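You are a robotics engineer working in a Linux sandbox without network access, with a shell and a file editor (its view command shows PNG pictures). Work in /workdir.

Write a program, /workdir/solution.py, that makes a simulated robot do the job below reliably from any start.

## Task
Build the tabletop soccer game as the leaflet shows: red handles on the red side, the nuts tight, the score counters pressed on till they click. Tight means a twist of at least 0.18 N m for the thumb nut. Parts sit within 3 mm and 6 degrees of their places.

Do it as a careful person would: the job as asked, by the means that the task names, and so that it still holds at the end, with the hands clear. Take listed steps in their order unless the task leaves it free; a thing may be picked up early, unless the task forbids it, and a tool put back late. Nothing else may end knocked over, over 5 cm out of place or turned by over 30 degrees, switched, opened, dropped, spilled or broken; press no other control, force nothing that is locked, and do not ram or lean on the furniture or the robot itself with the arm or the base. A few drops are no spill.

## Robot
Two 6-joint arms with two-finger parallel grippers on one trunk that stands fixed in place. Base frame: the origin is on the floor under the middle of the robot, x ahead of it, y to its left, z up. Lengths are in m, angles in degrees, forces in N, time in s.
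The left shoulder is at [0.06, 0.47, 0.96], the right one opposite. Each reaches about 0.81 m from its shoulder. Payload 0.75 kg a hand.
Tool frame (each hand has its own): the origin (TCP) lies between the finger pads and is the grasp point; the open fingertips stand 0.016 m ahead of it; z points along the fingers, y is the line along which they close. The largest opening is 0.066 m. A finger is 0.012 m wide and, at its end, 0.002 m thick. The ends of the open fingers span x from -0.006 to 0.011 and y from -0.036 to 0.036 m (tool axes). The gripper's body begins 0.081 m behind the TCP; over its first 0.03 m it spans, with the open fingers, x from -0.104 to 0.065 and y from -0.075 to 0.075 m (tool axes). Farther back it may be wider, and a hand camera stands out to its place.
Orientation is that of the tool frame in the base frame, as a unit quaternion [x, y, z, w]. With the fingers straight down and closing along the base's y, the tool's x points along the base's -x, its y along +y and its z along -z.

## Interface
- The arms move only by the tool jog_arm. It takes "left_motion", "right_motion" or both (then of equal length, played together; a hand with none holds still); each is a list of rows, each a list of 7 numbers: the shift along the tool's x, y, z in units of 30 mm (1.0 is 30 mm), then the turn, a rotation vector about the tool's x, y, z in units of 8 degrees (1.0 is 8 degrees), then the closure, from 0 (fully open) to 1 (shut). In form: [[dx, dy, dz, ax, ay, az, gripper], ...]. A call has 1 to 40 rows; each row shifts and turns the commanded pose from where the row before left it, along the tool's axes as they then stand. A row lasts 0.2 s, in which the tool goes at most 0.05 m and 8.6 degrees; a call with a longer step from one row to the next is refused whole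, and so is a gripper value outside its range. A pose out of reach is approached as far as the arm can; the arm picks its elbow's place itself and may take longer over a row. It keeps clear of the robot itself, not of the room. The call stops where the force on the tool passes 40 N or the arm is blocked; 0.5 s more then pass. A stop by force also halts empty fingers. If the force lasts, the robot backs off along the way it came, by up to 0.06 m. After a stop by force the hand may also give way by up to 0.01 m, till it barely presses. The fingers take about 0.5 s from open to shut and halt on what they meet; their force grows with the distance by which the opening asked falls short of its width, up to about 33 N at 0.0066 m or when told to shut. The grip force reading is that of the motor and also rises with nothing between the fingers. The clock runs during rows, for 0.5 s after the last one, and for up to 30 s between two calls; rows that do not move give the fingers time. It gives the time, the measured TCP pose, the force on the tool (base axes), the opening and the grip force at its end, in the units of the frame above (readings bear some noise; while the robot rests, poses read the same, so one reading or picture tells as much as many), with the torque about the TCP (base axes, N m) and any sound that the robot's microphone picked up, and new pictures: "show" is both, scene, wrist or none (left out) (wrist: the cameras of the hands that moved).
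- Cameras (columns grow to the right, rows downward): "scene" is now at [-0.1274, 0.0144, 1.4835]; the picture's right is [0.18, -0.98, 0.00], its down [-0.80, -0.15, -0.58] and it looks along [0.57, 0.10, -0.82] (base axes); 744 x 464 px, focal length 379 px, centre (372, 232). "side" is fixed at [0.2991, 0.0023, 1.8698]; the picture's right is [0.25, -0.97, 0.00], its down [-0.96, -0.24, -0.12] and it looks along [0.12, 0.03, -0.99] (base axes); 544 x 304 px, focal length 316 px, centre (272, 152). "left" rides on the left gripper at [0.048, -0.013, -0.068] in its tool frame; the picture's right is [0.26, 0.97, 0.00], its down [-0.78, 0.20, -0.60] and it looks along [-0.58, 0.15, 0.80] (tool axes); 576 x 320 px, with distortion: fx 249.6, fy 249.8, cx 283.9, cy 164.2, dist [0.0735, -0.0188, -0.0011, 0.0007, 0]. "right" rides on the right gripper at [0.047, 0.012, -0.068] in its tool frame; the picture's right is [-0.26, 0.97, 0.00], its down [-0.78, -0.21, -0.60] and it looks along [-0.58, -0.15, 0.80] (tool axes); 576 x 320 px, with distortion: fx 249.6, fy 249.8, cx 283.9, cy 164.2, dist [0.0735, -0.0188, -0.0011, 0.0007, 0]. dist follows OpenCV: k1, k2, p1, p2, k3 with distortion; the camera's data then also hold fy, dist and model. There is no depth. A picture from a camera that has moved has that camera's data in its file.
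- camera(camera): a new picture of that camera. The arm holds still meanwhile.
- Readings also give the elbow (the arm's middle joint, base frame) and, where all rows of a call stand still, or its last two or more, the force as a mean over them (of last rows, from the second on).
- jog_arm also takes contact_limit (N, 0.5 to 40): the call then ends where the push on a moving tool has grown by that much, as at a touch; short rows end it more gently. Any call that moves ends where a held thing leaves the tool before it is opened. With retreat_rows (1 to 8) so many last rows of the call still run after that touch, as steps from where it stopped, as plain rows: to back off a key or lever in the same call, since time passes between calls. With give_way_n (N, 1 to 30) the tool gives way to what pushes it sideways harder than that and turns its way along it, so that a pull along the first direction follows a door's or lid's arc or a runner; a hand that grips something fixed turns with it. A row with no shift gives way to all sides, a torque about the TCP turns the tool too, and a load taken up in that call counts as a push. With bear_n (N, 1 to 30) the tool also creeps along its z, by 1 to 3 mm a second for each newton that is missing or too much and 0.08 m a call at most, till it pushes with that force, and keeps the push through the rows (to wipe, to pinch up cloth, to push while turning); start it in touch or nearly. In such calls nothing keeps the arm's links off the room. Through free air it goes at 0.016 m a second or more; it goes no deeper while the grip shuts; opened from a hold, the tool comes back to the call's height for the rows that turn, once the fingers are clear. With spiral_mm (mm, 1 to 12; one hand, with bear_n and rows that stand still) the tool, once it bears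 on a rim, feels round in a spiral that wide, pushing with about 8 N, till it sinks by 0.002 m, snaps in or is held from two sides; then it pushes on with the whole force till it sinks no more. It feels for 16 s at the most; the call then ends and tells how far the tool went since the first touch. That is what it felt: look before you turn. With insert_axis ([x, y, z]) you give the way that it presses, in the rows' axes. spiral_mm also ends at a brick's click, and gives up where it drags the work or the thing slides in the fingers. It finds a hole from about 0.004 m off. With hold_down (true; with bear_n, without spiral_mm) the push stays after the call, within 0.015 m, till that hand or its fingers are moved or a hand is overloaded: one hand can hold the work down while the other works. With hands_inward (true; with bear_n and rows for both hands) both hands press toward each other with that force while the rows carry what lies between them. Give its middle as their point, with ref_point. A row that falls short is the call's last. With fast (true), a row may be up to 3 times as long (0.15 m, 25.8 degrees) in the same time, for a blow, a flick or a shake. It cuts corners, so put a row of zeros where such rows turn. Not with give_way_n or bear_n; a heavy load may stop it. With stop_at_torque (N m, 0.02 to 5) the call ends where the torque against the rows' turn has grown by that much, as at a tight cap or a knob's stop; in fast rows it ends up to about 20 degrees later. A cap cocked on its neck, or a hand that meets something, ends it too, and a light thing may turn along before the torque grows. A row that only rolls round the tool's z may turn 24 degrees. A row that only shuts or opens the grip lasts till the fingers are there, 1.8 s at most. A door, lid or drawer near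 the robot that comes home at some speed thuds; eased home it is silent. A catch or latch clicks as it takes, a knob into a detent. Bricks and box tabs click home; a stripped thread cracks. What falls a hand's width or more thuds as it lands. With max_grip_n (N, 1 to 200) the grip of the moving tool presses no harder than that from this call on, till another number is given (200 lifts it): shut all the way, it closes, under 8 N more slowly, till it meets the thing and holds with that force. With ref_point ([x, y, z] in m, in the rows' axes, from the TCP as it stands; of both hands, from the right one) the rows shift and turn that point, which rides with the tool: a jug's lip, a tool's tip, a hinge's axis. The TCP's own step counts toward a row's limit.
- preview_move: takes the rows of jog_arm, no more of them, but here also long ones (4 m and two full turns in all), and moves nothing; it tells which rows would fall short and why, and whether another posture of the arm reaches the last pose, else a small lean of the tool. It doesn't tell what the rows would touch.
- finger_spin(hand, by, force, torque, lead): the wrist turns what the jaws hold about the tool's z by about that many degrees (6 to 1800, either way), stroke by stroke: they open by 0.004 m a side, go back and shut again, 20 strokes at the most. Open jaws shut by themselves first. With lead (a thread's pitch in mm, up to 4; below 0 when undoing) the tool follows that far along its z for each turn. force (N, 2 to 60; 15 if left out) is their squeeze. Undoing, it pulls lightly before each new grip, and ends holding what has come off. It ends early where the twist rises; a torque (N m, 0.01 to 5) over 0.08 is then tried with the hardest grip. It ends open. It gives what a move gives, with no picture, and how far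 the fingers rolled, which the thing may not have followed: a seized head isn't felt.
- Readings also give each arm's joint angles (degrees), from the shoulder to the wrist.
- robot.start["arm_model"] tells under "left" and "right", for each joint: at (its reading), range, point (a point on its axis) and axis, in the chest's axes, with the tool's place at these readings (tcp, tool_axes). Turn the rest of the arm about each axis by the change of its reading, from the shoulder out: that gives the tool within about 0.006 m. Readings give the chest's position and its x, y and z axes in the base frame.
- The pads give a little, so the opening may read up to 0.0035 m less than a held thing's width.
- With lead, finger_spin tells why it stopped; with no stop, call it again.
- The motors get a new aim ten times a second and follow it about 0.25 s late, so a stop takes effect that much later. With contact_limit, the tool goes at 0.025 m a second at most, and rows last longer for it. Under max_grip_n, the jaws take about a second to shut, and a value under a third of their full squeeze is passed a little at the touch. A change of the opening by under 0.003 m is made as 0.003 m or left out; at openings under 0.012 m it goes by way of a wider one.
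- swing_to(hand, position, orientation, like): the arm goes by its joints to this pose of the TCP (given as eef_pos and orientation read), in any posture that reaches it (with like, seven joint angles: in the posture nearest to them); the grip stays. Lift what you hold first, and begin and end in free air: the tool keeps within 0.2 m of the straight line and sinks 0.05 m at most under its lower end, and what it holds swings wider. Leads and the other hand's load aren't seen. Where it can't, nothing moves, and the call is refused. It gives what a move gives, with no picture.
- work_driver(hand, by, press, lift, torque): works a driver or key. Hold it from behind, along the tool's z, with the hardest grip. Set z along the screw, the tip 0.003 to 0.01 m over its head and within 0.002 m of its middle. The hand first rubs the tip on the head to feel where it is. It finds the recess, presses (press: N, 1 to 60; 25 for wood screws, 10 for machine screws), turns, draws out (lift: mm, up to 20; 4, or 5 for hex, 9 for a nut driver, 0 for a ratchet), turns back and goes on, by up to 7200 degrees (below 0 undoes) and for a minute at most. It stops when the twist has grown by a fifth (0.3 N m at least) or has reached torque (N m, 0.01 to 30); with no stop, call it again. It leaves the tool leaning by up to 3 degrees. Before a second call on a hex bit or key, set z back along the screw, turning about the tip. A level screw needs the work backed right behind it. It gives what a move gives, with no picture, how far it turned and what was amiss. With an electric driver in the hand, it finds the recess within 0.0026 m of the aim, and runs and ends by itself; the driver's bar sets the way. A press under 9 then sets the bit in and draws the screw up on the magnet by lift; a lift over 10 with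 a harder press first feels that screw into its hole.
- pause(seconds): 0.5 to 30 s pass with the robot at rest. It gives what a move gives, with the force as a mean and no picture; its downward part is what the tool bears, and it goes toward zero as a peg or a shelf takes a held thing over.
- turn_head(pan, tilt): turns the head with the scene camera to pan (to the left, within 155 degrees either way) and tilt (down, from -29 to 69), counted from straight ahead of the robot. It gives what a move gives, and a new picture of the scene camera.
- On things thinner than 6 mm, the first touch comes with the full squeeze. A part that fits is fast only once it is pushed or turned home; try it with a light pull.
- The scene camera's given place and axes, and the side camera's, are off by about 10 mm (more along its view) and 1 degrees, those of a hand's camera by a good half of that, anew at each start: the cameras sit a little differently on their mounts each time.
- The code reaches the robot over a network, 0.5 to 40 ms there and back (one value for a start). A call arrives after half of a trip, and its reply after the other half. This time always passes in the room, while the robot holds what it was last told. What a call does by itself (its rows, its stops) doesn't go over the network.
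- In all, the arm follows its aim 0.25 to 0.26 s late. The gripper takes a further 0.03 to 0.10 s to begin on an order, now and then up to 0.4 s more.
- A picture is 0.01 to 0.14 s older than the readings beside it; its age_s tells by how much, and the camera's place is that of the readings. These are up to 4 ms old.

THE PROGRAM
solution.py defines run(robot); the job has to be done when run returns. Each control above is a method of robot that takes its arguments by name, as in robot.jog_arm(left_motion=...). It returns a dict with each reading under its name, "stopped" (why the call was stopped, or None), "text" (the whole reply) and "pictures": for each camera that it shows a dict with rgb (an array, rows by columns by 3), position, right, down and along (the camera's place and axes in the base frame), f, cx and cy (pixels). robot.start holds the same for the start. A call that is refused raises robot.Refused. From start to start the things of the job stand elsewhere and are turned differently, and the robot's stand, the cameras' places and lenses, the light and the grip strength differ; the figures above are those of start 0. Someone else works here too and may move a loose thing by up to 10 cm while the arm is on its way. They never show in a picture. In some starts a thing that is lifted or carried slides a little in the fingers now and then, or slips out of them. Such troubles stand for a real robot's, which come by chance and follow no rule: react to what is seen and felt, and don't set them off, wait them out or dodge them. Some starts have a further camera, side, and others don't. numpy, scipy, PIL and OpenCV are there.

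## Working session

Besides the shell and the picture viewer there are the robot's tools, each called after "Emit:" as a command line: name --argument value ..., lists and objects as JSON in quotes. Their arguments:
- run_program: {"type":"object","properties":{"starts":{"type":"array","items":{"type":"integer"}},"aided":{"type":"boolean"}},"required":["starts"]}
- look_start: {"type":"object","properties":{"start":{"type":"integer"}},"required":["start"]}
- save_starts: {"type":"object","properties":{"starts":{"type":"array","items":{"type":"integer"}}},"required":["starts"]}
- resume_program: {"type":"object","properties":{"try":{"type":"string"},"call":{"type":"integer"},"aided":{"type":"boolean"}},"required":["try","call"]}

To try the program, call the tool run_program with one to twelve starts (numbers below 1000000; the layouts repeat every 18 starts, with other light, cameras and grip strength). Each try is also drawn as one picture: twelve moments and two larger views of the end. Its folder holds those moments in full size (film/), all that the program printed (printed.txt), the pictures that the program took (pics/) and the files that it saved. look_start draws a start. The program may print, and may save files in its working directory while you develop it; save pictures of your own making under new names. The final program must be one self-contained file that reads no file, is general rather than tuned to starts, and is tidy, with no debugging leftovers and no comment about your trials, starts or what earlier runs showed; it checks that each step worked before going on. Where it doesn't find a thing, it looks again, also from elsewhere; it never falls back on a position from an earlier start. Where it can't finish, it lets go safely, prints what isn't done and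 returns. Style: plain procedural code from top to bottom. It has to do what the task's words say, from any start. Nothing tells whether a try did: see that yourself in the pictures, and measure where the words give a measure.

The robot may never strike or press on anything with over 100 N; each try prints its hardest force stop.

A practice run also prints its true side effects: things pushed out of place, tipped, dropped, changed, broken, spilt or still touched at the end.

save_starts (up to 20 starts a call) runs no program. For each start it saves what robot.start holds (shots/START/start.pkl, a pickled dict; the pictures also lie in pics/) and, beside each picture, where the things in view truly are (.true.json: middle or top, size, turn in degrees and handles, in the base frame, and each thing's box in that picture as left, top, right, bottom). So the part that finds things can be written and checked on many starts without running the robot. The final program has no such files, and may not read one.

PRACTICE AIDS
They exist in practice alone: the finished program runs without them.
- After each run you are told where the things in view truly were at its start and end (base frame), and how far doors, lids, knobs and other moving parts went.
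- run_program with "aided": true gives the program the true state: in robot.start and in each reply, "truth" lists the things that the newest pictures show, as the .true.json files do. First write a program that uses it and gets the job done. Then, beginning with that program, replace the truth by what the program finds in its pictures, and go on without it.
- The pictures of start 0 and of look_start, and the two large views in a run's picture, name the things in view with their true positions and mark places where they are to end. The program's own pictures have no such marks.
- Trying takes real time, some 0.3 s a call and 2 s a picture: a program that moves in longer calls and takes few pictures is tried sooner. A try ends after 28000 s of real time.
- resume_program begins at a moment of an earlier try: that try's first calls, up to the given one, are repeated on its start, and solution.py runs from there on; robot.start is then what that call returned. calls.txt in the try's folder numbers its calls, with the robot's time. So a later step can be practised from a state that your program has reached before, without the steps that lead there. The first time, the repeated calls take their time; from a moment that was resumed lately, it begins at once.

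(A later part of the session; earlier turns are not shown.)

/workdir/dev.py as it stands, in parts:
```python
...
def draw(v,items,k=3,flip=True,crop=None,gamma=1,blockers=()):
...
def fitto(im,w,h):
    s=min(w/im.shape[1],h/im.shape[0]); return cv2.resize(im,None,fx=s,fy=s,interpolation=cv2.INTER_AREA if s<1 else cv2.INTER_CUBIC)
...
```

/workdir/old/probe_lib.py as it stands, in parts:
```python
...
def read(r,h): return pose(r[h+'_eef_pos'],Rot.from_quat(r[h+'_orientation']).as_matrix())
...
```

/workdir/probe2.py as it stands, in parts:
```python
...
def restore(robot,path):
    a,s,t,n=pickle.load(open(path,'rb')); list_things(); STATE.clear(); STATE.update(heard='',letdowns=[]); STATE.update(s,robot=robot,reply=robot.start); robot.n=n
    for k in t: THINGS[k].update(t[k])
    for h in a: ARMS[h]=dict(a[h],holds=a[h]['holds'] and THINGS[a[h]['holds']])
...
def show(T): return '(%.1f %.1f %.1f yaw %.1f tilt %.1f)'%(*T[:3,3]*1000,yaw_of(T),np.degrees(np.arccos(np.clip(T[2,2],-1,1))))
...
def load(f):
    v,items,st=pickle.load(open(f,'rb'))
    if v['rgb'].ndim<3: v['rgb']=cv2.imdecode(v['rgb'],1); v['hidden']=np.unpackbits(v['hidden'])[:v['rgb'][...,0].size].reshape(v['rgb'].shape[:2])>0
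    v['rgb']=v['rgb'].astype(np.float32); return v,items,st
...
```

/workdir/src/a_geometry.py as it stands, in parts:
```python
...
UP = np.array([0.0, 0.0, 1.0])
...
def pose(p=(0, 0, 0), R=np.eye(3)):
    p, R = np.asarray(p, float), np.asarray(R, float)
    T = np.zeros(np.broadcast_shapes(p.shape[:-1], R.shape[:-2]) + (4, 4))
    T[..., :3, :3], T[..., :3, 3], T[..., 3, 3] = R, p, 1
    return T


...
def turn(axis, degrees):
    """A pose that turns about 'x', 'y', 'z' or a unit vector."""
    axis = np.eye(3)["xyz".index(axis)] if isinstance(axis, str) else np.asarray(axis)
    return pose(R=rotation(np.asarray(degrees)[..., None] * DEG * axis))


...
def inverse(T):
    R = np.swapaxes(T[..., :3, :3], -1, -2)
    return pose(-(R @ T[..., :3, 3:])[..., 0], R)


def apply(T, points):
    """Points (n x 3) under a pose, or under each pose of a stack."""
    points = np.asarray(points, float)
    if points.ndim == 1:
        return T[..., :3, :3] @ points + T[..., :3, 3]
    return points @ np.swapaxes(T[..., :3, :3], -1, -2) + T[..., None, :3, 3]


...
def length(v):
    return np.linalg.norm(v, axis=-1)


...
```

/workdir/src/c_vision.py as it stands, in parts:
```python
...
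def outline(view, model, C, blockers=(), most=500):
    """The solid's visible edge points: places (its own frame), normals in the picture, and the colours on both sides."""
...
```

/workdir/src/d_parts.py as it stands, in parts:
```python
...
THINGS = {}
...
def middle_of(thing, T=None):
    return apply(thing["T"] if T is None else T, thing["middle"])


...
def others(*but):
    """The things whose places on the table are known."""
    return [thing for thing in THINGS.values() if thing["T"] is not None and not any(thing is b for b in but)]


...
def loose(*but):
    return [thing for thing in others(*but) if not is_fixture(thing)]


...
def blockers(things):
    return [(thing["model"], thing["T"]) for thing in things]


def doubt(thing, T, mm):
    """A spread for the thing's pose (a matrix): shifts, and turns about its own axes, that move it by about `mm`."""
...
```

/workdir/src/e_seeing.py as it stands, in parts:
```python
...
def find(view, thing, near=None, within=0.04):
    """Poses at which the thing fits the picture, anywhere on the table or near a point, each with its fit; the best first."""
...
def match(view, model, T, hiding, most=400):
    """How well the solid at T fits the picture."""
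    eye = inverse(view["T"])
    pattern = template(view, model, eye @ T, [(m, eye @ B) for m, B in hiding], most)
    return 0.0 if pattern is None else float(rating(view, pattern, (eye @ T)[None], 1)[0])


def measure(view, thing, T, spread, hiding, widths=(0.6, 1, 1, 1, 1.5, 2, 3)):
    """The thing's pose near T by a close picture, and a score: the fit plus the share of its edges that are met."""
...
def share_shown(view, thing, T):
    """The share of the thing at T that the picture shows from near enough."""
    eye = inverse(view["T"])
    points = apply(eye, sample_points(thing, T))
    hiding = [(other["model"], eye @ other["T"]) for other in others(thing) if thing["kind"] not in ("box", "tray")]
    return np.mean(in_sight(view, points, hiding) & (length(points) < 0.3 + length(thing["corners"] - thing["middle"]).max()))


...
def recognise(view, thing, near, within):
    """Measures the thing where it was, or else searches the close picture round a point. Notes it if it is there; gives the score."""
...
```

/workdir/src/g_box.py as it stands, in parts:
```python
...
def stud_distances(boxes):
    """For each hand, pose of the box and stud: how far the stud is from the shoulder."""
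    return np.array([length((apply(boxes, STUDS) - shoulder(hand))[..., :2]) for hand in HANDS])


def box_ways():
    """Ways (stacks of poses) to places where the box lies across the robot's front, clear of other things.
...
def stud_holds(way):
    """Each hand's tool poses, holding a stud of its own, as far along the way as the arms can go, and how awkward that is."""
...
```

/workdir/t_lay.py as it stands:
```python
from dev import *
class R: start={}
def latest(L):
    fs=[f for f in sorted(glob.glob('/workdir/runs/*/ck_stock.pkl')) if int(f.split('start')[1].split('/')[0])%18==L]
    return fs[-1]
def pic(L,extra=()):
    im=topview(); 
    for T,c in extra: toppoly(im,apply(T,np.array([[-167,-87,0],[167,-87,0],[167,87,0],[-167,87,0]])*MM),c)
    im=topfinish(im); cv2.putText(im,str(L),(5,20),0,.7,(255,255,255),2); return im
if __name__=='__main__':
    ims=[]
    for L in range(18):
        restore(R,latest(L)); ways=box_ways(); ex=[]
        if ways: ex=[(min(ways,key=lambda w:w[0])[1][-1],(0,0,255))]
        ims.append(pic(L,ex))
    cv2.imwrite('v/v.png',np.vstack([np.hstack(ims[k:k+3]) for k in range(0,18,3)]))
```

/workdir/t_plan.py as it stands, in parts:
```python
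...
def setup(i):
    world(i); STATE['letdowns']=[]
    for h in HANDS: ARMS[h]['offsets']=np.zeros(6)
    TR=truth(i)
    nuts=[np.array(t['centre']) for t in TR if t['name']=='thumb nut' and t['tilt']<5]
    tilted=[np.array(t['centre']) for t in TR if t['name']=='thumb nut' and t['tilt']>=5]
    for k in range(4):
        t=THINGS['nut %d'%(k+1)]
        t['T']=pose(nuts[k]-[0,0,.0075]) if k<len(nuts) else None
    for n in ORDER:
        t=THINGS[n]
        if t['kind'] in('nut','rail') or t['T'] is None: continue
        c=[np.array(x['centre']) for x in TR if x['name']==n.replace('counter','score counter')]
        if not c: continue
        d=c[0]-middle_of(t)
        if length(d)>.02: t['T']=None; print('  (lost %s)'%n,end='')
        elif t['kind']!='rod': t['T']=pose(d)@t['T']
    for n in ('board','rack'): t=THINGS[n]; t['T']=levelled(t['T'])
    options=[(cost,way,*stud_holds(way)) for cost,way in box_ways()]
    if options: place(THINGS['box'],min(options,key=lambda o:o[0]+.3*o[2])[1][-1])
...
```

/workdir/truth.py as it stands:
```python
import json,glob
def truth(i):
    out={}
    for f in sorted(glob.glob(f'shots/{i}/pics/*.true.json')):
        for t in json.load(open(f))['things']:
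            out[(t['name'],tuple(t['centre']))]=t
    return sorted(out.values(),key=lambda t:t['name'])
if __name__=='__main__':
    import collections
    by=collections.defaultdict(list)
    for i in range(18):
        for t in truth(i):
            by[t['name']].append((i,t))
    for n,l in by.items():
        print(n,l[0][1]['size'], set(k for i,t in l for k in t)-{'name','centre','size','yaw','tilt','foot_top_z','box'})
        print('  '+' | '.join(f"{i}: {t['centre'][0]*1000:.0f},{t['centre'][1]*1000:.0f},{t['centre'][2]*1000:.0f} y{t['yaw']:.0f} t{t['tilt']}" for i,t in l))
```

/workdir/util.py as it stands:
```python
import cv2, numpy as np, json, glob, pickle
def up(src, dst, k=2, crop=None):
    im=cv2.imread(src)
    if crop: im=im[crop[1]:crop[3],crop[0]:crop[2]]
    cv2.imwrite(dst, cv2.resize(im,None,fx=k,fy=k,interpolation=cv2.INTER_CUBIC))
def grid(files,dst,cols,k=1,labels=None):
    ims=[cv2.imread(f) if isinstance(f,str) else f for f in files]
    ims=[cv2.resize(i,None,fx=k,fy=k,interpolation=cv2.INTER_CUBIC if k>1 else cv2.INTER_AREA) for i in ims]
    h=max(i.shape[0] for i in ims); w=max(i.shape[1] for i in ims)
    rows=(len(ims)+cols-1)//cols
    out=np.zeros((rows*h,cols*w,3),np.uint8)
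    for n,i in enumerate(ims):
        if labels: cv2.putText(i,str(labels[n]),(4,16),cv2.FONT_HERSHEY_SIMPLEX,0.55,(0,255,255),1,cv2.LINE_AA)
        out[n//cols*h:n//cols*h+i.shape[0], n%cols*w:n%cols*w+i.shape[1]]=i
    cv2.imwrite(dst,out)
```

View /workdir/v/v.png

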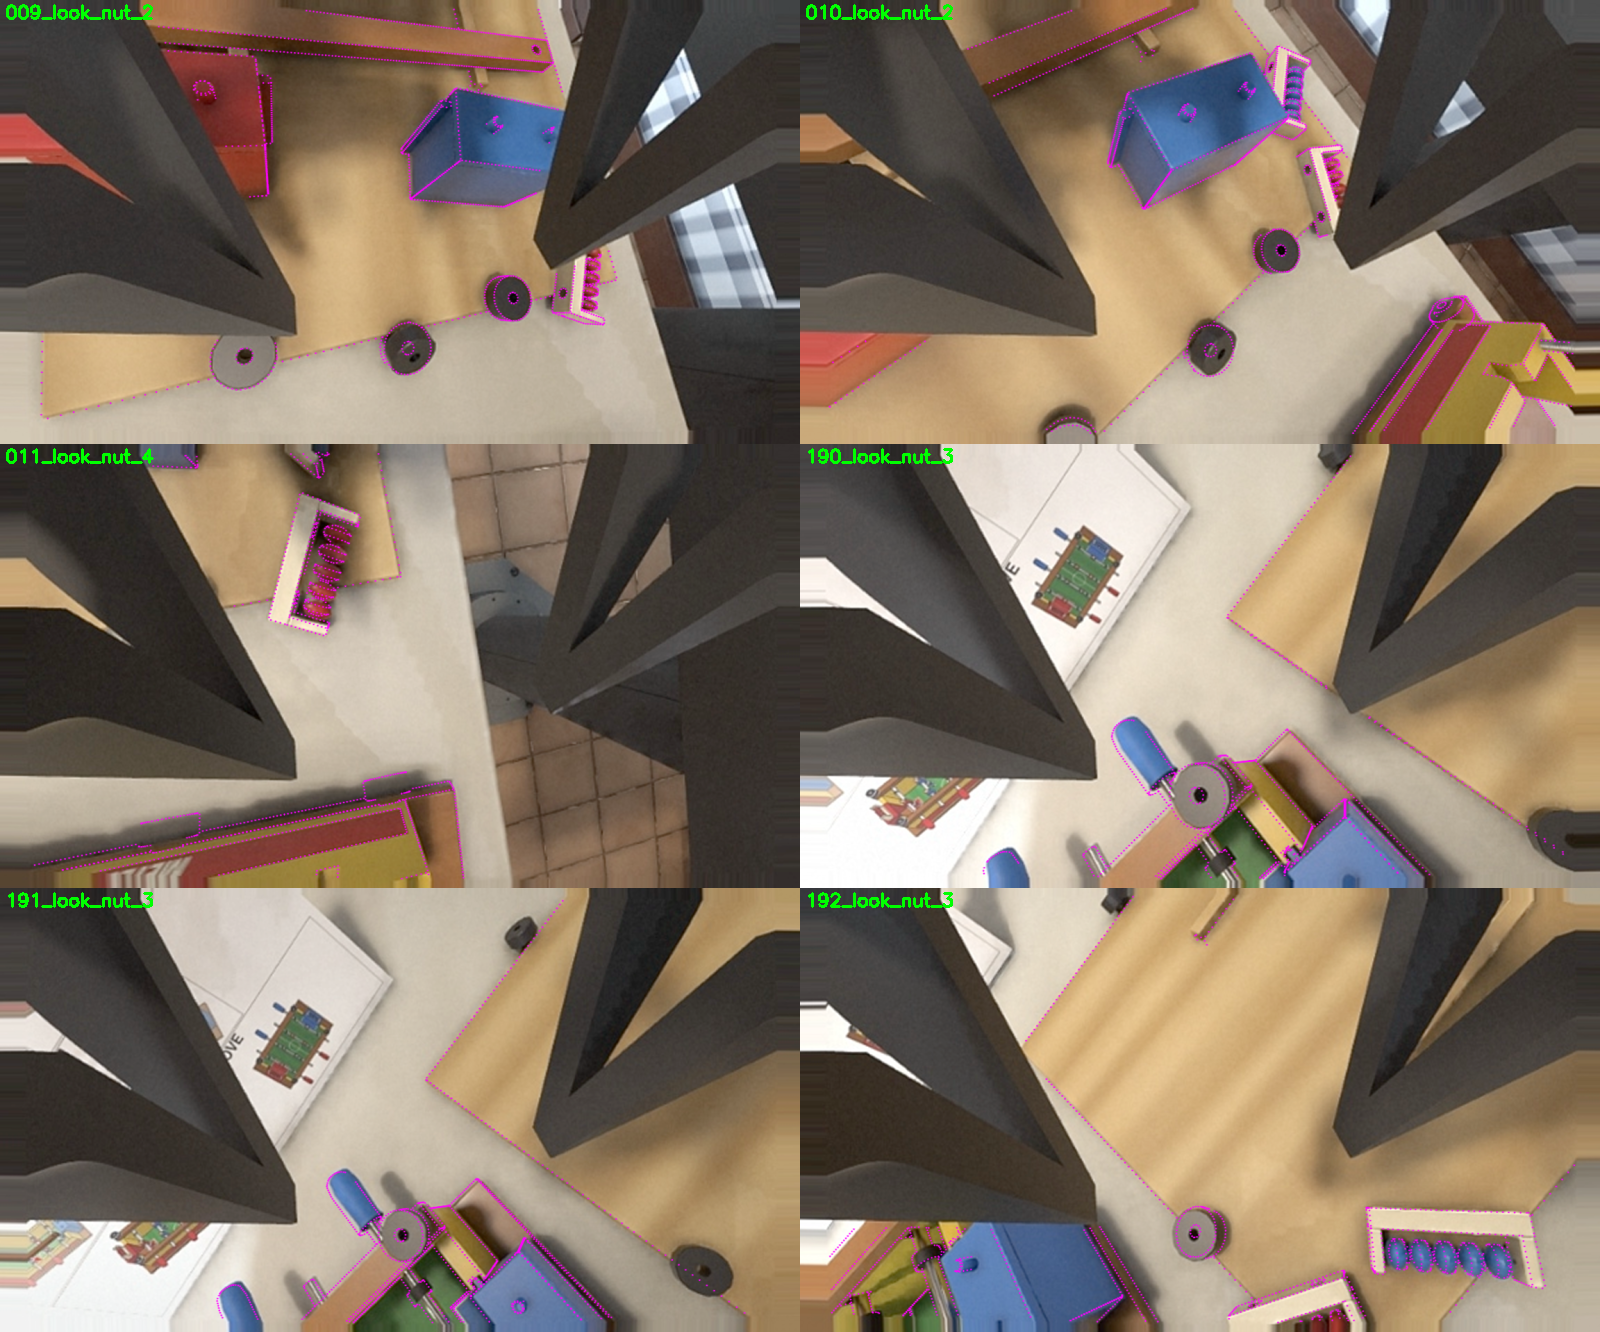

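```bash
cd /workdir && sed -n 95,261p src/c_vision.py
```

```text
    return view["layers"][blur]


def shade(view, mask, points, value, nearest=0.008):
    """Paints the convex shape of points (camera frame) into a mask, as far as it lies before the lens."""
    front, back = points[points[:, 2] > nearest, None], points[points[:, 2] <= nearest]
    if len(front):
        cuts = front + (back - front) * (front[..., 2:] - nearest) / (front - back)[..., 2:]
        pixels = project(view, np.vstack([front[:, 0], cuts.reshape(-1, 3)]))
        cv2.fillConvexPoly(mask, cv2.convexHull(np.rint(pixels).astype(np.int32)), value)


def in_sight(view, points, blockers):
    """Which points (camera frame) lie in the open picture and behind none of the blockers (solid, pose in the camera)."""
    clear = (points[:, 2] > 0.02) & ~at_pixels(view["hidden"], project(view, points))
    for model, C in blockers:
        if clear.any():
            clear[clear] = cast(model, C, points[clear] / points[clear, 2:])[0] > points[clear, 2] - 1.5 * MM
    return clear


def outline(view, model, C, blockers=(), most=500):
    """The solid's visible edge points: places (its own frame), normals in the picture, and the colours on both sides."""
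    sight = model["p"] - inverse(C)[:3, 3]
    front1, front2 = (model["n1"] * sight).sum(1) < 0, (model["n2"] * sight).sum(1) < 0
    crease = (model["n1"] * model["n2"]).sum(1) < 0.75
    chosen = np.flatnonzero((front1 != front2) | (front1 & crease))
    chosen = chosen[in_sight(view, apply(C, model["p"][chosen]), ())]
    if len(chosen) > 2 * most:
        chosen = chosen[np.linspace(0, len(chosen) - 1, 2 * most).astype(int)]
    points = apply(C, model["p"][chosen])
    pixels = project(view, points)
    along = project(view, points + model["tangent"][chosen] @ C[:3, :3].T * 1e-4) - pixels
    normals = np.c_[-along[:, 1], along[:, 0]] / (length(along)[:, None] + 1e-12)
    depth1, colour1, face1 = cast(model, C, rays_of(view, pixels - 0.25 * normals))
    depth2, colour2, face2 = cast(model, C, rays_of(view, pixels + 0.25 * normals))
    real = np.abs(np.minimum(depth1, depth2) - points[:, 2]) < MM + 0.006 * points[:, 2]
    real &= (colour1 != colour2) | ((face1 * face2).sum(1) < 0.75)
    real[real] = in_sight(view, points[real], blockers)
    p, tangent, n1, n2, radius = (model[key][chosen[real]] for key in ("p", "tangent", "n1", "n2", "radius"))
    outward = np.cross(tangent, sight[chosen[real]])
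    outward = np.where((front1 != front2)[chosen[real], None], outward * (outward * (n1 + n2)).sum(1, keepdims=True), n1 + n2)
    inset = outward / (length(outward)[:, None] + 1e-15) - (n1 + n2) / (1 + (n1 * n2).sum(1, keepdims=True).clip(0, 1))
    return p + radius * inset, normals[real], colour1[real], colour2[real]


def template(view, model, C, blockers=(), most=150):
    """Points of the solid (its own frame) with the layer that each should show, and weights."""
    places, normals, colour1, colour2 = outline(view, model, C, blockers, most)
    if len(places) < 8:
        return None
    points = apply(C, places)
    pixels = project(view, points)
    low, high = pixels.min(0), pixels.max(0)
    spots = rays_of(view, low + (high - low) * (np.arange(2 * most)[:, None] * [0.7548777, 0.5698403] % 1))
    depth, colour, _ = cast(model, C, spots)
    inner = (colour >= 0) & (colour != COLOURS.index("other"))
    spots, colour = spots[inner] * depth[inner, None], colour[inner]
    inner = in_sight(view, spots, blockers)
    spots, colour = spots[inner], colour[inner]
    border = colour1 != colour2
    direction = np.round(np.arctan2(normals[:, 1], normals[:, 0]) / (np.pi / 8)).astype(int) % 8
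    edge_weight = np.where(border, 1, 0.4)
    parts = [(points, len(COLOURS) + direction, 0.5 * edge_weight / edge_weight.sum()),
             (spots, colour, np.full(len(spots), 0.3 / max(len(spots), 1)))]
    share = 0.2 / max(((colour1 >= 0) & border).sum() + ((colour2 >= 0) & border).sum(), 1)
    for own, side in ((colour1, -1), (colour2, 1)):
        k = border & (own >= 0)
        for sign in (1, -1):
            beside = rays_of(view, pixels[k] + 1.5 * side * sign * normals[k]) * points[k, 2:]
            parts.append((beside, own[k], np.full(k.sum(), sign * share)))
    points, layer, weight = (np.concatenate(column) for column in zip(*parts))
    return apply(inverse(C), points), layer, weight


def rating(view, pattern, poses, blur):
    """How well the template fits at each pose (in the camera): about 0.8 for a clean match, 0.2 for none."""
    places, layer, weight = pattern
    stack = layers(view, blur)
    _, rows, columns = stack.shape
    lenses = ((view["K"] + [[0, 0, 0.5], [0, 0, 0.5], [0, 0, 0]]) @ poses[:, :3]).astype(np.float32)
    points = np.vstack([places.T, np.ones(len(places))]).astype(np.float32)
    fits = []
    for part in np.array_split(lenses, len(lenses) // 200 + 1):
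        depth = np.maximum(part[:, 2] @ points, 1e-3)
        u = (part[:, 0] @ points / depth).clip(0, columns - 1).astype(np.int32)
        v = (part[:, 1] @ points / depth).clip(0, rows - 1).astype(np.int32)
        fits.append(stack.take(v * columns + u + (layer * rows * columns).astype(np.int32)) @ weight.astype(np.float32))
    return np.concatenate(fits) / 255


def search(view, model, T, spread, blockers=(), tries=500, rounds=2):
    """The best matching pose near T; the matrix `spread` turns unit noise into nudges."""
    eye = inverse(view["T"])
    blockers = [(m, eye @ B) for m, B in blockers]
    random = np.random.default_rng(0)
    middle, cover, best = np.zeros(6), np.eye(6), 0.0
    scale = view["K"][0, 0] * MM / max((eye @ T)[2, 3], 0.05)
    blurs = [b for b in (8, 4, 2) if b <= 0.6 * scale * spread[0, 0]] + [1]
    for blur in blurs:
        pattern = template(view, model, eye @ nudged(T, spread @ middle), blockers)
        if pattern is None:
            return T, 0.0
        for _ in range(rounds):
            x = middle + random.standard_normal((tries, 6)) @ np.linalg.cholesky(cover).T
            x[0] = middle
            fit = rating(view, pattern, eye @ nudged(T, x @ spread.T), blur)
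            top = np.argsort(0.002 * (x * x).sum(1) - fit)[:tries // 20]
            middle, best = x[top[0]], fit[top[0]]
            cover = 1.3 * (x[top] - middle).T @ (x[top] - middle) / len(top) + 0.1 * cover
    return nudged(T, spread @ middle), best


def nearest_edges(view, pixels, normals, colour1, colour2, reach):
    """How far along its normal the picture's edge lies from each pixel, and how clear it is."""
    steps = np.arange(-reach - 1.5, reach + 1.51, 0.5)
    lines = pixels[:, None] + steps[:, None] * normals[:, None]
    sideways = np.c_[normals[:, 1], -normals[:, 0]][:, None]
    profile = sum(between_pixels(view["rgb"], lines + k * sideways) for k in (-1, 0, 1)) / 3
    change = length(profile[:, 4:] - profile[:, :-4])
    stack, steps = layers(view, 1), steps[2:-2]
    agreement = 0
    for colour, sign in ((colour1, -1), (colour2, 1)):
        shown = at_pixels(stack, lines, colour[:, None]) / 255 * ((colour >= 0) & (colour1 != colour2))[:, None]
        agreement = agreement + sign * (shown[:, 4:] - shown[:, :-4])
    peak = (change > np.roll(change, 1, 1)) & (change >= np.roll(change, -1, 1)) & (change > 8)
    peak[:, [0, -1]] = False
    peak &= ~at_pixels(view["hidden"], lines[:, 2:-2])
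    merit = peak * np.sqrt(np.minimum(change, 80)) * np.exp(1.5 * agreement - (steps / reach) ** 2)
    row, best = np.arange(len(pixels)), merit.argmax(1).clip(1, len(steps) - 2)
    a, b, c = change[row, best - 1], change[row, best], change[row, best + 1]
    offset = steps[best] + 0.25 * (a - c) / np.minimum(a - 2 * b + c, -1e-6)
    return offset, np.where(merit.max(1) > 0, np.minimum(b / 30, 1), 0)


def edge_terms(view, model, T, blockers, reach):
    """Edge offsets (pixels), their weights and how they change with a nudge of T."""
    eye = inverse(view["T"])
    places, normals, colour1, colour2 = outline(view, model, eye @ T, [(m, eye @ B) for m, B in blockers])
    if not len(places):
        return np.zeros((0, 6)), np.zeros(0), np.zeros(0)
    points = apply(eye @ T, places)
    pixels = project(view, points)
    offset, weight = nearest_edges(view, pixels, normals, colour1, colour2, reach)
    pull = np.c_[normals, -(normals * points[:, :2]).sum(1) / points[:, 2]] * view["K"][0, 0] / points[:, 2:]
    pull = pull @ eye[:3, :3]
    _, cell, crowd = np.unique((pixels // 6) @ [1, 4096], return_inverse=True, return_counts=True)
    weight = weight * np.where(colour1 == colour2, 0.5, 1) / crowd[cell]
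    return np.c_[pull * MM, np.cross(places @ T[:3, :3].T, pull) * DEG], offset, weight


def refine(views, model, T, spread, blockers=(), expected=None, reaches=(3, 2, 1.5, 1.5)):
    """Fits the solid's edges to the pictures. Gives the pose, the share of edges met and the pose's information matrix."""
    expected = T if expected is None else expected
    prior = np.linalg.inv(spread @ spread.T)
    for reach in reaches:
        J, offset, clarity = (np.concatenate(c) for c in zip(*[edge_terms(v, model, T, blockers, reach) for v in views]))
        if len(offset) < 8:
            return T, 0.0, prior
        x, back = np.zeros(6), nudge_between(T, expected)
        for width in (reach, 0.6 * reach, 0.4 * reach, 0.4 * reach):
            weight = 2 * clarity / (1 + ((offset - J @ x) / width) ** 2) ** 2
            information = J.T @ (J * weight[:, None]) + prior
            x = np.linalg.solve(information, J.T @ (weight * offset) + prior @ back)
        met = np.mean((np.abs(offset - J @ x) < 0.8) & (clarity > 0))
        T = nudged(T, x)
    return T, met, information
```

```bash
cd /workdir && cat > t_nut.py <<'E'
from dev import *
class R: start={}
def setview(run,n):
    restore(R,'runs/%s/ck_stock.pkl'%run)
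    v,items,st=load(glob.glob('runs/%s/view_%03d*'%(run,n))[0])
    for k in st: THINGS[k].update(st[k])
    return v
if __name__=='__main__':
  for n in (9,10):
    v=setview('040_start21',n); t=THINGS['nut 2']
    near=np.array([.495,-.162,.752])
    for T,f in find(v,t,near,.035):
        T2,s=measure(v,t,T,doubt(t,T,2),blockers(others(t)),(1,))
        print(n,round(f,2),show(T),'->',round(s,2),show(T2))
    for yaw in range(0,360,45):
      for tl in (40,140):
        T=pose(near)@turn('z',yaw)@turn('y',tl)@pose(-t['middle'])
        T2,s=measure(v,t,T,doubt(t,T,2),blockers(others(t)),(1,))
        if s>1.3: print('   ',yaw,tl,round(s,2),show(T2),middle_of(t,T2)*1e3)
E
python t_nut.py
```

```text
9 0.72 (496.9 -162.9 740.4 yaw -67.7 tilt 10.2) -> 1.16 (496.9 -163.6 740.3 yaw -67.2 tilt 10.9)
9 0.72 (498.6 -163.4 742.8 yaw -112.4 tilt 6.5) -> 1.09 (497.8 -163.2 743.1 yaw -112.2 tilt 9.3)
9 0.7 (496.7 -163.2 741.1 yaw 112.4 tilt 11.8) -> 1.15 (496.5 -163.4 741.2 yaw 112.7 tilt 12.5)
9 0.7 (496.3 -162.0 737.1 yaw -157.4 tilt 7.2) -> 1.26 (495.5 -162.8 736.9 yaw -157.4 tilt 9.9)
9 0.69 (496.0 -161.9 738.6 yaw 157.2 tilt 10.5) -> 1.12 (495.5 -161.9 738.9 yaw 157.2 tilt 10.9)
9 0.69 (496.5 -162.7 741.8 yaw -23.1 tilt 11.8) -> 1.17 (496.2 -163.1 741.8 yaw -23.0 tilt 13.5)
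9 0.69 (497.1 -162.8 738.8 yaw 22.4 tilt 7.0) -> 1.22 (496.9 -163.6 738.6 yaw 22.3 tilt 8.8)
9 0.69 (496.4 -161.4 740.1 yaw 67.6 tilt 11.3) -> 1.16 (496.0 -161.2 740.1 yaw 67.9 tilt 11.4)
    90 40 1.61 (498.2 -167.2 744.6 yaw 89.9 tilt 42.3) [ 497.83 -162.19  750.16]
    135 40 1.51 (499.4 -167.0 745.3 yaw 134.0 tilt 40.0) [ 498.43 -162.28  751.03]
    270 140 1.34 (496.6 -154.6 757.6 yaw 90.0 tilt 139.6) [ 497.1  -159.48  751.86]
10 0.7 (497.3 -165.2 739.3 yaw -51.6 tilt 14.2) -> 1.59 (496.9 -165.2 739.7 yaw -44.4 tilt 39.7)
10 0.7 (496.5 -165.5 740.2 yaw 128.6 tilt 16.3) -> 1.22 (496.7 -165.7 740.3 yaw 128.8 tilt 17.2)
10 0.7 (496.4 -164.4 737.8 yaw -7.8 tilt 15.3) -> 1.14 (496.7 -164.6 737.8 yaw -7.7 tilt 15.6)
10 0.69 (497.3 -164.5 738.4 yaw -97.6 tilt 12.9) -> 1.22 (496.8 -164.8 738.4 yaw -97.6 tilt 15.3)
10 0.68 (496.1 -163.0 736.8 yaw -142.9 tilt 9.4) -> 1.19 (496.5 -163.8 736.5 yaw -143.2 tilt 13.6)
10 0.67 (496.4 -163.5 736.6 yaw 82.6 tilt 12.2) -> 1.11 (496.6 -163.9 736.5 yaw 82.6 tilt 14.4)
10 0.67 (497.3 -163.7 738.3 yaw 37.1 tilt 10.0) -> 1.23 (497.4 -164.4 738.0 yaw 36.5 tilt 13.8)
10 0.66 (497.1 -165.2 740.2 yaw 172.4 tilt 15.3) -> 1.19 (497.0 -165.6 740.3 yaw 172.4 tilt 16.5)
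    90 40 1.59 (497.7 -167.3 744.9 yaw 90.0 tilt 42.4) [ 497.55 -162.26  750.47]
    135 40 1.46 (498.7 -167.3 745.1 yaw 134.0 tilt 40.4) [ 497.68 -162.56  750.79]
```

```bash
cd /workdir && cat > t.py <<'E'
from t_nut import *
v=setview('040_start21',11)
for n in('nut 4','nut 2'):
    t=THINGS[n]; T=t['T']; print(show(T),middle_of(t)*1e3,share_shown(v,t,T),match(v,t['model'],T,blockers(others(t))),apply(T,t['corners'])[:,2].min(),apply(inverse(THINGS['box']['T']),middle_of(t))*1e3)
    print(len(outline(v,t['model'],inverse(v['T'])@T,[(m,inverse(v['T'])@B) for m,B in blockers(others(t))])[0]),len(outline(v,t['model'],inverse(v['T'])@T)[0]))
E
python t.py
```

```text
(354.7 -43.5 746.8 yaw 83.8 tilt 117.9) [354.38 -50.1  743.25] 0.7083333333333334 0.6819546818733215 0.7279008119400124 [-128.38  -90.92    2.92]
53 59
(471.4 -53.6 750.6 yaw 90.9 tilt 117.6) [470.93 -60.18 747.15] 0.8333333333333334 0.6240578889846802 0.7318126573112986 [-11.4  -93.     6.52]
56 59
```

```bash
cd /workdir && grep -h "doesn't take the thread\|doesn't go in\|isn't to be seen" runs/03[89]_*/log.txt runs/040_*/log.txt | sort | uniq -c; cat > t.py <<'E'
from t_lay import *
for L in range(18):
    restore(R,latest(L))
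    if L==3:
        THINGS['nut 2']['T']=pose([.498,-.167,.7446])@turn('z',90)@turn('y',42); THINGS['nut 4']['T']=pose([.659,-.322,.745])
    out=[]
    for k in range(2):
        t0=time.time()
        options=[(cost,way,*stud_holds(way)) for cost,way in box_ways()]
        if options:
            c,way,h,holds=min(options,key=lambda o:o[0]+.3*o[2]); out.append('%.1f+%.1f %s reach %.3f n%d'%(c,.3*h,show(way[-1])[:28],stud_distances(way[-1]).min(0).max(),len(holds['left'])))
        else: out.append('stay %.3f'%stud_distances(THINGS['box']['T']).min(0).max())
        for t in loose():
            if t['kind'] in('nut','counter'): t['T']=None
    print(L,' | '.join(out),'%.1fs'%(time.time()-t0))
E
python t.py
```

```text
      1 blue counter: it doesn't go in
      1 blue keeper rod: it isn't to be seen
      4 nut 1: it isn't to be seen
      1 nut 3: it doesn't go in
      2 red counter: it doesn't go in
     10 red striker rod: it isn't to be seen
0 6.4+0.7 (488.0 80.0 740.0 yaw 74.0 t reach 0.623 n30 | 5.6+1.3 (448.0 80.0 740.0 yaw 82.0 t reach 0.613 n26 3.0s
1 3.0+0.1 (477.0 10.0 740.0 yaw -90.0  reach 0.612 n31 | 0.7+0.1 (382.0 10.0 740.0 yaw -90.0  reach 0.537 n31 3.0s
2 2.8+0.1 (412.0 80.0 740.0 yaw -106.0 reach 0.568 n31 | 2.5+0.1 (367.0 70.0 740.0 yaw -90.0  reach 0.568 n31 2.8s
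3 2.6+0.3 (412.0 40.0 740.0 yaw 82.0 t reach 0.559 n31 | 2.0+0.3 (387.0 20.0 740.0 yaw 90.0 t reach 0.547 n31 3.3s
4 2.0+0.1 (381.0 50.0 740.0 yaw -90.0  reach 0.564 n31 | 1.2+0.1 (381.0 20.0 740.0 yaw -90.0  reach 0.543 n31 3.3s
5 2.2+0.1 (335.0 150.0 740.0 yaw -90.0 reach 0.570 n31 | 2.2+0.1 (335.0 150.0 740.0 yaw -90.0 reach 0.570 n31 3.2s
6 1.4+0.1 (371.0 210.0 740.0 yaw -90.0 reach 0.549 n31 | 1.4+0.1 (371.0 210.0 740.0 yaw -90.0 reach 0.549 n31 3.3s
7 1.8+0.1 (337.0 170.0 740.0 yaw -90.0 reach 0.556 n31 | 1.8+0.1 (337.0 170.0 740.0 yaw -90.0 reach 0.556 n31 3.3s
8 1.5+0.1 (383.0 30.0 740.0 yaw 90.0 t reach 0.551 n31 | 1.4+0.1 (383.0 30.0 740.0 yaw 90.0 t reach 0.551 n31 3.1s
9 4.4+0.1 (411.0 140.0 740.0 yaw -90.0 reach 0.627 n31 | 4.4+0.1 (411.0 140.0 740.0 yaw -90.0 reach 0.627 n31 3.1s
10 2.7+0.1 (425.0 20.0 740.0 yaw -90.0  reach 0.576 n31 | 2.7+0.1 (425.0 20.0 740.0 yaw -90.0  reach 0.576 n31 2.9s
11 5.1+0.1 (384.0 50.0 740.0 yaw -90.0  reach 0.566 n31 | 2.3+0.1 (379.0 40.0 740.0 yaw -90.0  reach 0.555 n31 3.1s
12 1.7+0.1 (374.0 40.0 740.0 yaw 90.0 t reach 0.552 n31 | 1.7+0.1 (374.0 40.0 740.0 yaw 90.0 t reach 0.552 n31 3.3s
13 3.7+0.1 (419.0 70.0 740.0 yaw -90.0  reach 0.605 n31 | 3.7+0.1 (419.0 70.0 740.0 yaw -90.0  reach 0.605 n31 2.0s
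14 2.2+0.0 (333.0 90.0 740.0 yaw -90.0  reach 0.561 n31 | 1.0+0.0 (333.0 70.0 740.0 yaw -90.0  reach 0.545 n31 2.1s
15 2.9+0.2 (372.0 20.0 740.0 yaw -90.0  reach 0.536 n31 | 2.8+0.2 (372.0 20.0 740.0 yaw -90.0  reach 0.536 n31 2.0s
16 1.0+0.1 (347.0 50.0 740.0 yaw -90.0  reach 0.540 n31 | 1.0+0.1 (347.0 50.0 740.0 yaw -90.0  reach 0.540 n31 2.0s
17 4.5+0.1 (464.0 100.0 740.0 yaw -106. reach 0.619 n31 | 3.5+0.2 (419.0 70.0 740.0 yaw -90.0  reach 0.605 n31 2.1s
```

```bash
cd /workdir && python - <<'E'
import re,glob,numpy as np,collections
D=collections.defaultdict(list)
for f in glob.glob('runs/039_*/log.txt')+glob.glob('runs/040_*/log.txt'):
    cur=None
    for l in open(f):
        m=re.match(r'look (.*?) (\d\.\d+) ',l)
        if m: D['look '+[w for w in m[1].split() if w in('nut','rod','goal','rail','counter','box')][0]].append(float(m[2]))
        m=re.match(r'plan (?:adjust )?(.*?) (left|right)',l)
        if m: cur=[w for w in m[1].split() if w in('nut','rod','goal','rail','counter')][0]
        m=re.match(r'  hover (\d\.\d+)',l)
        if m: D['hover '+cur].append(float(m[1]))
        m=re.match(r'  nut \w+ \d+ (\d\.\d+)',l)
        if m: D['spin nut'].append(float(m[1]))
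for k in sorted(D): v=np.sort(D[k]); print(k,len(v),v[:14],np.percentile(v,[10,25,50]).round(2))
E
```

```text
hover counter 107 [0.18 0.97 0.97 0.99 0.99 1.   1.03 1.06 1.06 1.06 1.07 1.07 1.09 1.1 ] [1.07 1.13 1.18]
hover goal 80 [0.26 1.37 1.47 1.48 1.48 1.5  1.5  1.52 1.52 1.53 1.54 1.55 1.57 1.57] [1.52 1.6  1.65]
hover nut 150 [0.   0.   0.   0.   1.05 1.06 1.09 1.1  1.15 1.24 1.27 1.3  1.32 1.33] [1.37 1.5  1.57]
hover rail 80 [1.13 1.2  1.22 1.22 1.22 1.23 1.24 1.24 1.25 1.26 1.27 1.3  1.3  1.32] [1.25 1.39 1.5 ]
hover rod 132 [0.96 0.99 1.   1.02 1.02 1.03 1.04 1.05 1.06 1.07 1.07 1.07 1.07 1.08] [1.08 1.13 1.19]
look box 328 [0.27 0.29 0.95 1.03 1.06 1.08 1.09 1.13 1.14 1.15 1.2  1.22 1.22 1.24] [1.32 1.4  1.48]
look counter 195 [0.51 0.76 1.   1.   1.01 1.01 1.01 1.02 1.03 1.07 1.08 1.08 1.08 1.09] [1.09 1.14 1.21]
look goal 203 [0.58 0.93 1.01 1.06 1.08 1.19 1.24 1.3  1.33 1.34 1.34 1.34 1.35 1.36] [1.39 1.49 1.6 ]
look nut 501 [0.   0.01 0.7  0.71 0.78 0.79 0.79 0.82 0.84 0.9  0.9  0.92 0.92 0.92] [1.15 1.38 1.52]
look rail 185 [0.03 0.23 0.62 1.12 1.15 1.16 1.17 1.19 1.21 1.21 1.22 1.22 1.23 1.23] [1.28 1.39 1.49]
look rod 367 [0.   0.3  0.38 0.55 0.83 0.86 0.88 0.89 0.91 0.93 0.99 1.   1.07 1.09] [1.17 1.22 1.27]
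spin nut 912 [0.34 1.1  1.16 1.16 1.16 1.17 1.17 1.19 1.21 1.21 1.22 1.22 1.23 1.23] [1.36 1.42 1.49]
```

```bash
cd /workdir && cat > t_nuts.py <<'E'
from t_nut import *
from truth import truth
import re,io,contextlib
def cases():
    for d in sorted(glob.glob('runs/03[89]_*')+glob.glob('runs/040_*')):
        if not os.path.exists(d+'/ck_stock.pkl'): continue
        log=open(d+'/log.txt').read().split('checkpoint stock')[0]
        last=max([int(x) for x in re.findall(r' v(\d+)',log)] or [0])
        for f in sorted(glob.glob(d+'/view_*look_nut*')):
            n=int(os.path.basename(f)[5:8])
            if n<=last: yield d[5:],n,os.path.basename(f)[14:-4].replace('_',' ')
res=[]; t0=time.time()
for k,(run,n,name) in enumerate(cases()):
    if k%2!=int(sys.argv[1]): continue
    v=setview(run,n); t=THINGS[name]; L=int(run.split('start')[1])%18
    if t['T'] is None: continue
    TR=[x for x in truth(L) if x['name']=='thumb nut']
    near=middle_of(t); x=min(TR,key=lambda x:length(np.array(x['centre'])-near)); real=length((np.array(x['centre'])-near)[:2])<.03
    t.update(checked=False,facing=.15*UP,misses=0,T=pose(np.r_[near[:2],near[2]-.0075]+[.003,-.002,0]))
    with contextlib.redirect_stdout(io.StringIO()): s=recognise(v,t,near,.035)
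    T=t['T']; tilt=np.degrees(np.arccos(T[2,2])); err=length(middle_of(t)-x['centre'])*1e3
    ok=t['checked'] and err<9 and abs(tilt-x['tilt'])<12
    res.append((real,t['checked'],ok))
    if real!=ok or t['checked']!=ok: print(run,n,'real' if real else 'NONE','truth tilt',x['tilt'],'score %.2f'%s,'found' if t['checked'] else 'missed','err %.0f tilt %.0f'%(err,tilt),flush=True)
res=np.array(res); print('cases',len(res),'real',res[:,0].sum(),'found',res[:,1].sum(),'ok',res[:,2].sum(),'%.0fs'%(time.time()-t0))
E
export OMP_NUM_THREADS=1 OPENBLAS_NUM_THREADS=1; (python t_nuts.py 0 > /tmp/a0 &  python t_nuts.py 1 > /tmp/a1; wait); cat /tmp/a0 /tmp/a1
```

```text
038_start4 7 real truth tilt 0 score 1.49 found err 13 tilt 2
039_start0 19 real truth tilt 42 score 1.47 found err 9 tilt 38
039_start11 11 real truth tilt 0 score 1.22 missed err 6 tilt 0
039_start6 8 real truth tilt 0 score 1.39 found err 11 tilt 8
040_start11 9 real truth tilt 0 score 1.42 found err 10 tilt 11
040_start11 11 real truth tilt 0 score 1.35 missed err 7 tilt 0
040_start22 8 real truth tilt 0 score 1.66 found err 14 tilt 1
040_start25 8 real truth tilt 0 score 1.31 missed err 10 tilt 0
040_start28 10 real truth tilt 49 score 1.56 found err 9 tilt 48
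040_start6 7 real truth tilt 0 score 1.34 missed err 3 tilt 0
cases 36 real 27 found 23 ok 17 81s
038_start17 16 NONE truth tilt 0 score 1.45 found err 282 tilt 109
039_start0 8 real truth tilt 0 score 1.32 missed err 7 tilt 0
039_start11 10 real truth tilt 0 score 1.51 found err 11 tilt 15
039_start11 12 real truth tilt 0 score 1.33 missed err 6 tilt 0
040_start11 10 real truth tilt 0 score 1.23 missed err 7 tilt 0
040_start21 11 NONE truth tilt 0 score 1.39 found err 124 tilt 116
040_start6 8 real truth tilt 0 score 1.58 found err 11 tilt 4
cases 35 real 25 found 24 ok 20 78s
```

```bash
cd /workdir && cat > t.py <<'E'
from t_nut import *
ims=[]
for run,n in [('039_start11',11),('040_start11',10),('040_start25',8),('040_start6',7),('039_start0',8),('040_start22',8),('038_start4',7),('038_start17',16),('040_start6',8)]:
    v=setview(run,n); name=os.path.basename(glob.glob('runs/%s/view_%03d*'%(run,n))[0])[14:-4].replace('_',' '); t=THINGS[name]
    near=middle_of(t); best=(None,0)
    for T,_ in find(v,t,near,.035):
        r=measure(v,t,T,doubt(t,T,2),blockers(others(t)),(1,))
        if r[1]>best[1]: best=r
    T,s=best; m=match(v,t['model'],T,blockers(others(t)))
    im=fitto(draw(v,[(t['model'],T)],6,crop='auto',gamma=.75),400,400); im=cv2.copyMakeBorder(im,0,400-im.shape[0],0,400-im.shape[1],0)
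    cv2.putText(im,'%s %.2f+%.2f z%.0f'%(run,m,s-m,T[2,3]*1e3),(5,18),0,.6,(0,255,0),2); ims.append(im)
grid(ims,'v/v.png',3)
E
python t.py; sed -n 1,95p src/c_vision.py | sed -n 50,95p
```

```text
    for view in views:
        rgb = cv2.blur(view["rgb"], (5, 5))[::4, ::4]
        spots = on_plane(view, np.mgrid[:view["rgb"].shape[0]:4, :view["rgb"].shape[1]:4][::-1].transpose(1, 2, 0), TABLE)
        top = rgb.max(2)
        grey = (top > 70) & (top < 245) & (rgb.min(2) > 0.72 * top) & ~view["hidden"][::4, ::4]
        grey &= (np.abs(spots[..., 0] - 0.55) < 0.25) & (np.abs(spots[..., 1]) < 0.6)
        greys.append(rgb[grey] / rgb[grey].mean(1, keepdims=True))
    return np.median(np.vstack(greys), 0)


def colour_maps(view):
    """For each of COLOURS, how much each pixel looks like it (0 to 1)."""
    rgb = cv2.GaussianBlur(view["rgb"], (0, 0), 0.6) / view["white"].astype(np.float32) / 255 + 0.01
    hue, sat, value = cv2.split(cv2.cvtColor(rgb, cv2.COLOR_RGB2HSV))
    hue = (hue + 60) % 360 - 60

    def band(a, b, c, d):
        return ramp(hue, a, b) * ramp(hue, d, c) * ramp(value, 0.06, 0.14)

    return [band(-30, -15, 8, 15) * ramp(sat, 0.35, 0.55),
            band(185, 200, 235, 255) * ramp(sat, 0.25, 0.42),
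            band(35, 41, 60, 70) * ramp(sat, 0.52, 0.66),
            band(65, 85, 150, 170) * ramp(sat, 0.2, 0.38),
            band(8, 14, 27, 33) * ramp(sat, 0.4, 0.55),
            band(22, 29, 46, 56) * ramp(sat, 0.2, 0.32) * ramp(sat, 0.7, 0.58),
            band(15, 28, 60, 75) * ramp(sat, 0.04, 0.1) * ramp(sat, 0.38, 0.26) * ramp(value, 0.22, 0.38),
            ramp(value, 0.42, 0.22) * ramp(sat * value, 0.11, 0.05),
            np.zeros_like(hue)]


def layers(view, blur):
    """The colour maps and the edge strength in eight directions (0 to 255), smeared over about `blur` pixels."""
    if 0 not in view["layers"]:
        smooth = cv2.GaussianBlur(np.sqrt(view["rgb"] + 10), (0, 0), 0.7)
        gx, gy = cv2.Sobel(smooth, -1, 1, 0) / 8, cv2.Sobel(smooth, -1, 0, 1) / 8
        xx, yy, xy = (gx * gx).sum(2), (gy * gy).sum(2), (gx * gy).sum(2)
        strength = ramp(np.sqrt(xx + yy), 0.12, 0.6)
        angle = np.arctan2(2 * xy, xx - yy) / 2
        maps = colour_maps(view) + [strength * np.cos(angle - k * np.pi / 8) ** 8 for k in range(8)]
        view["layers"][0] = [(255 * layer).astype(np.uint8) for layer in maps]
    if blur not in view["layers"]:
        shown = ~view["hidden"]
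        gains = [1] * len(COLOURS) + [0.75 + 0.5 * blur] * 8
        view["layers"][blur] = np.array([cv2.convertScaleAbs(cv2.GaussianBlur(layer * shown, (0, 0), blur), alpha=gain) * shown
                                         for layer, gain in zip(view["layers"][0], gains)])
    return view["layers"][blur]
```

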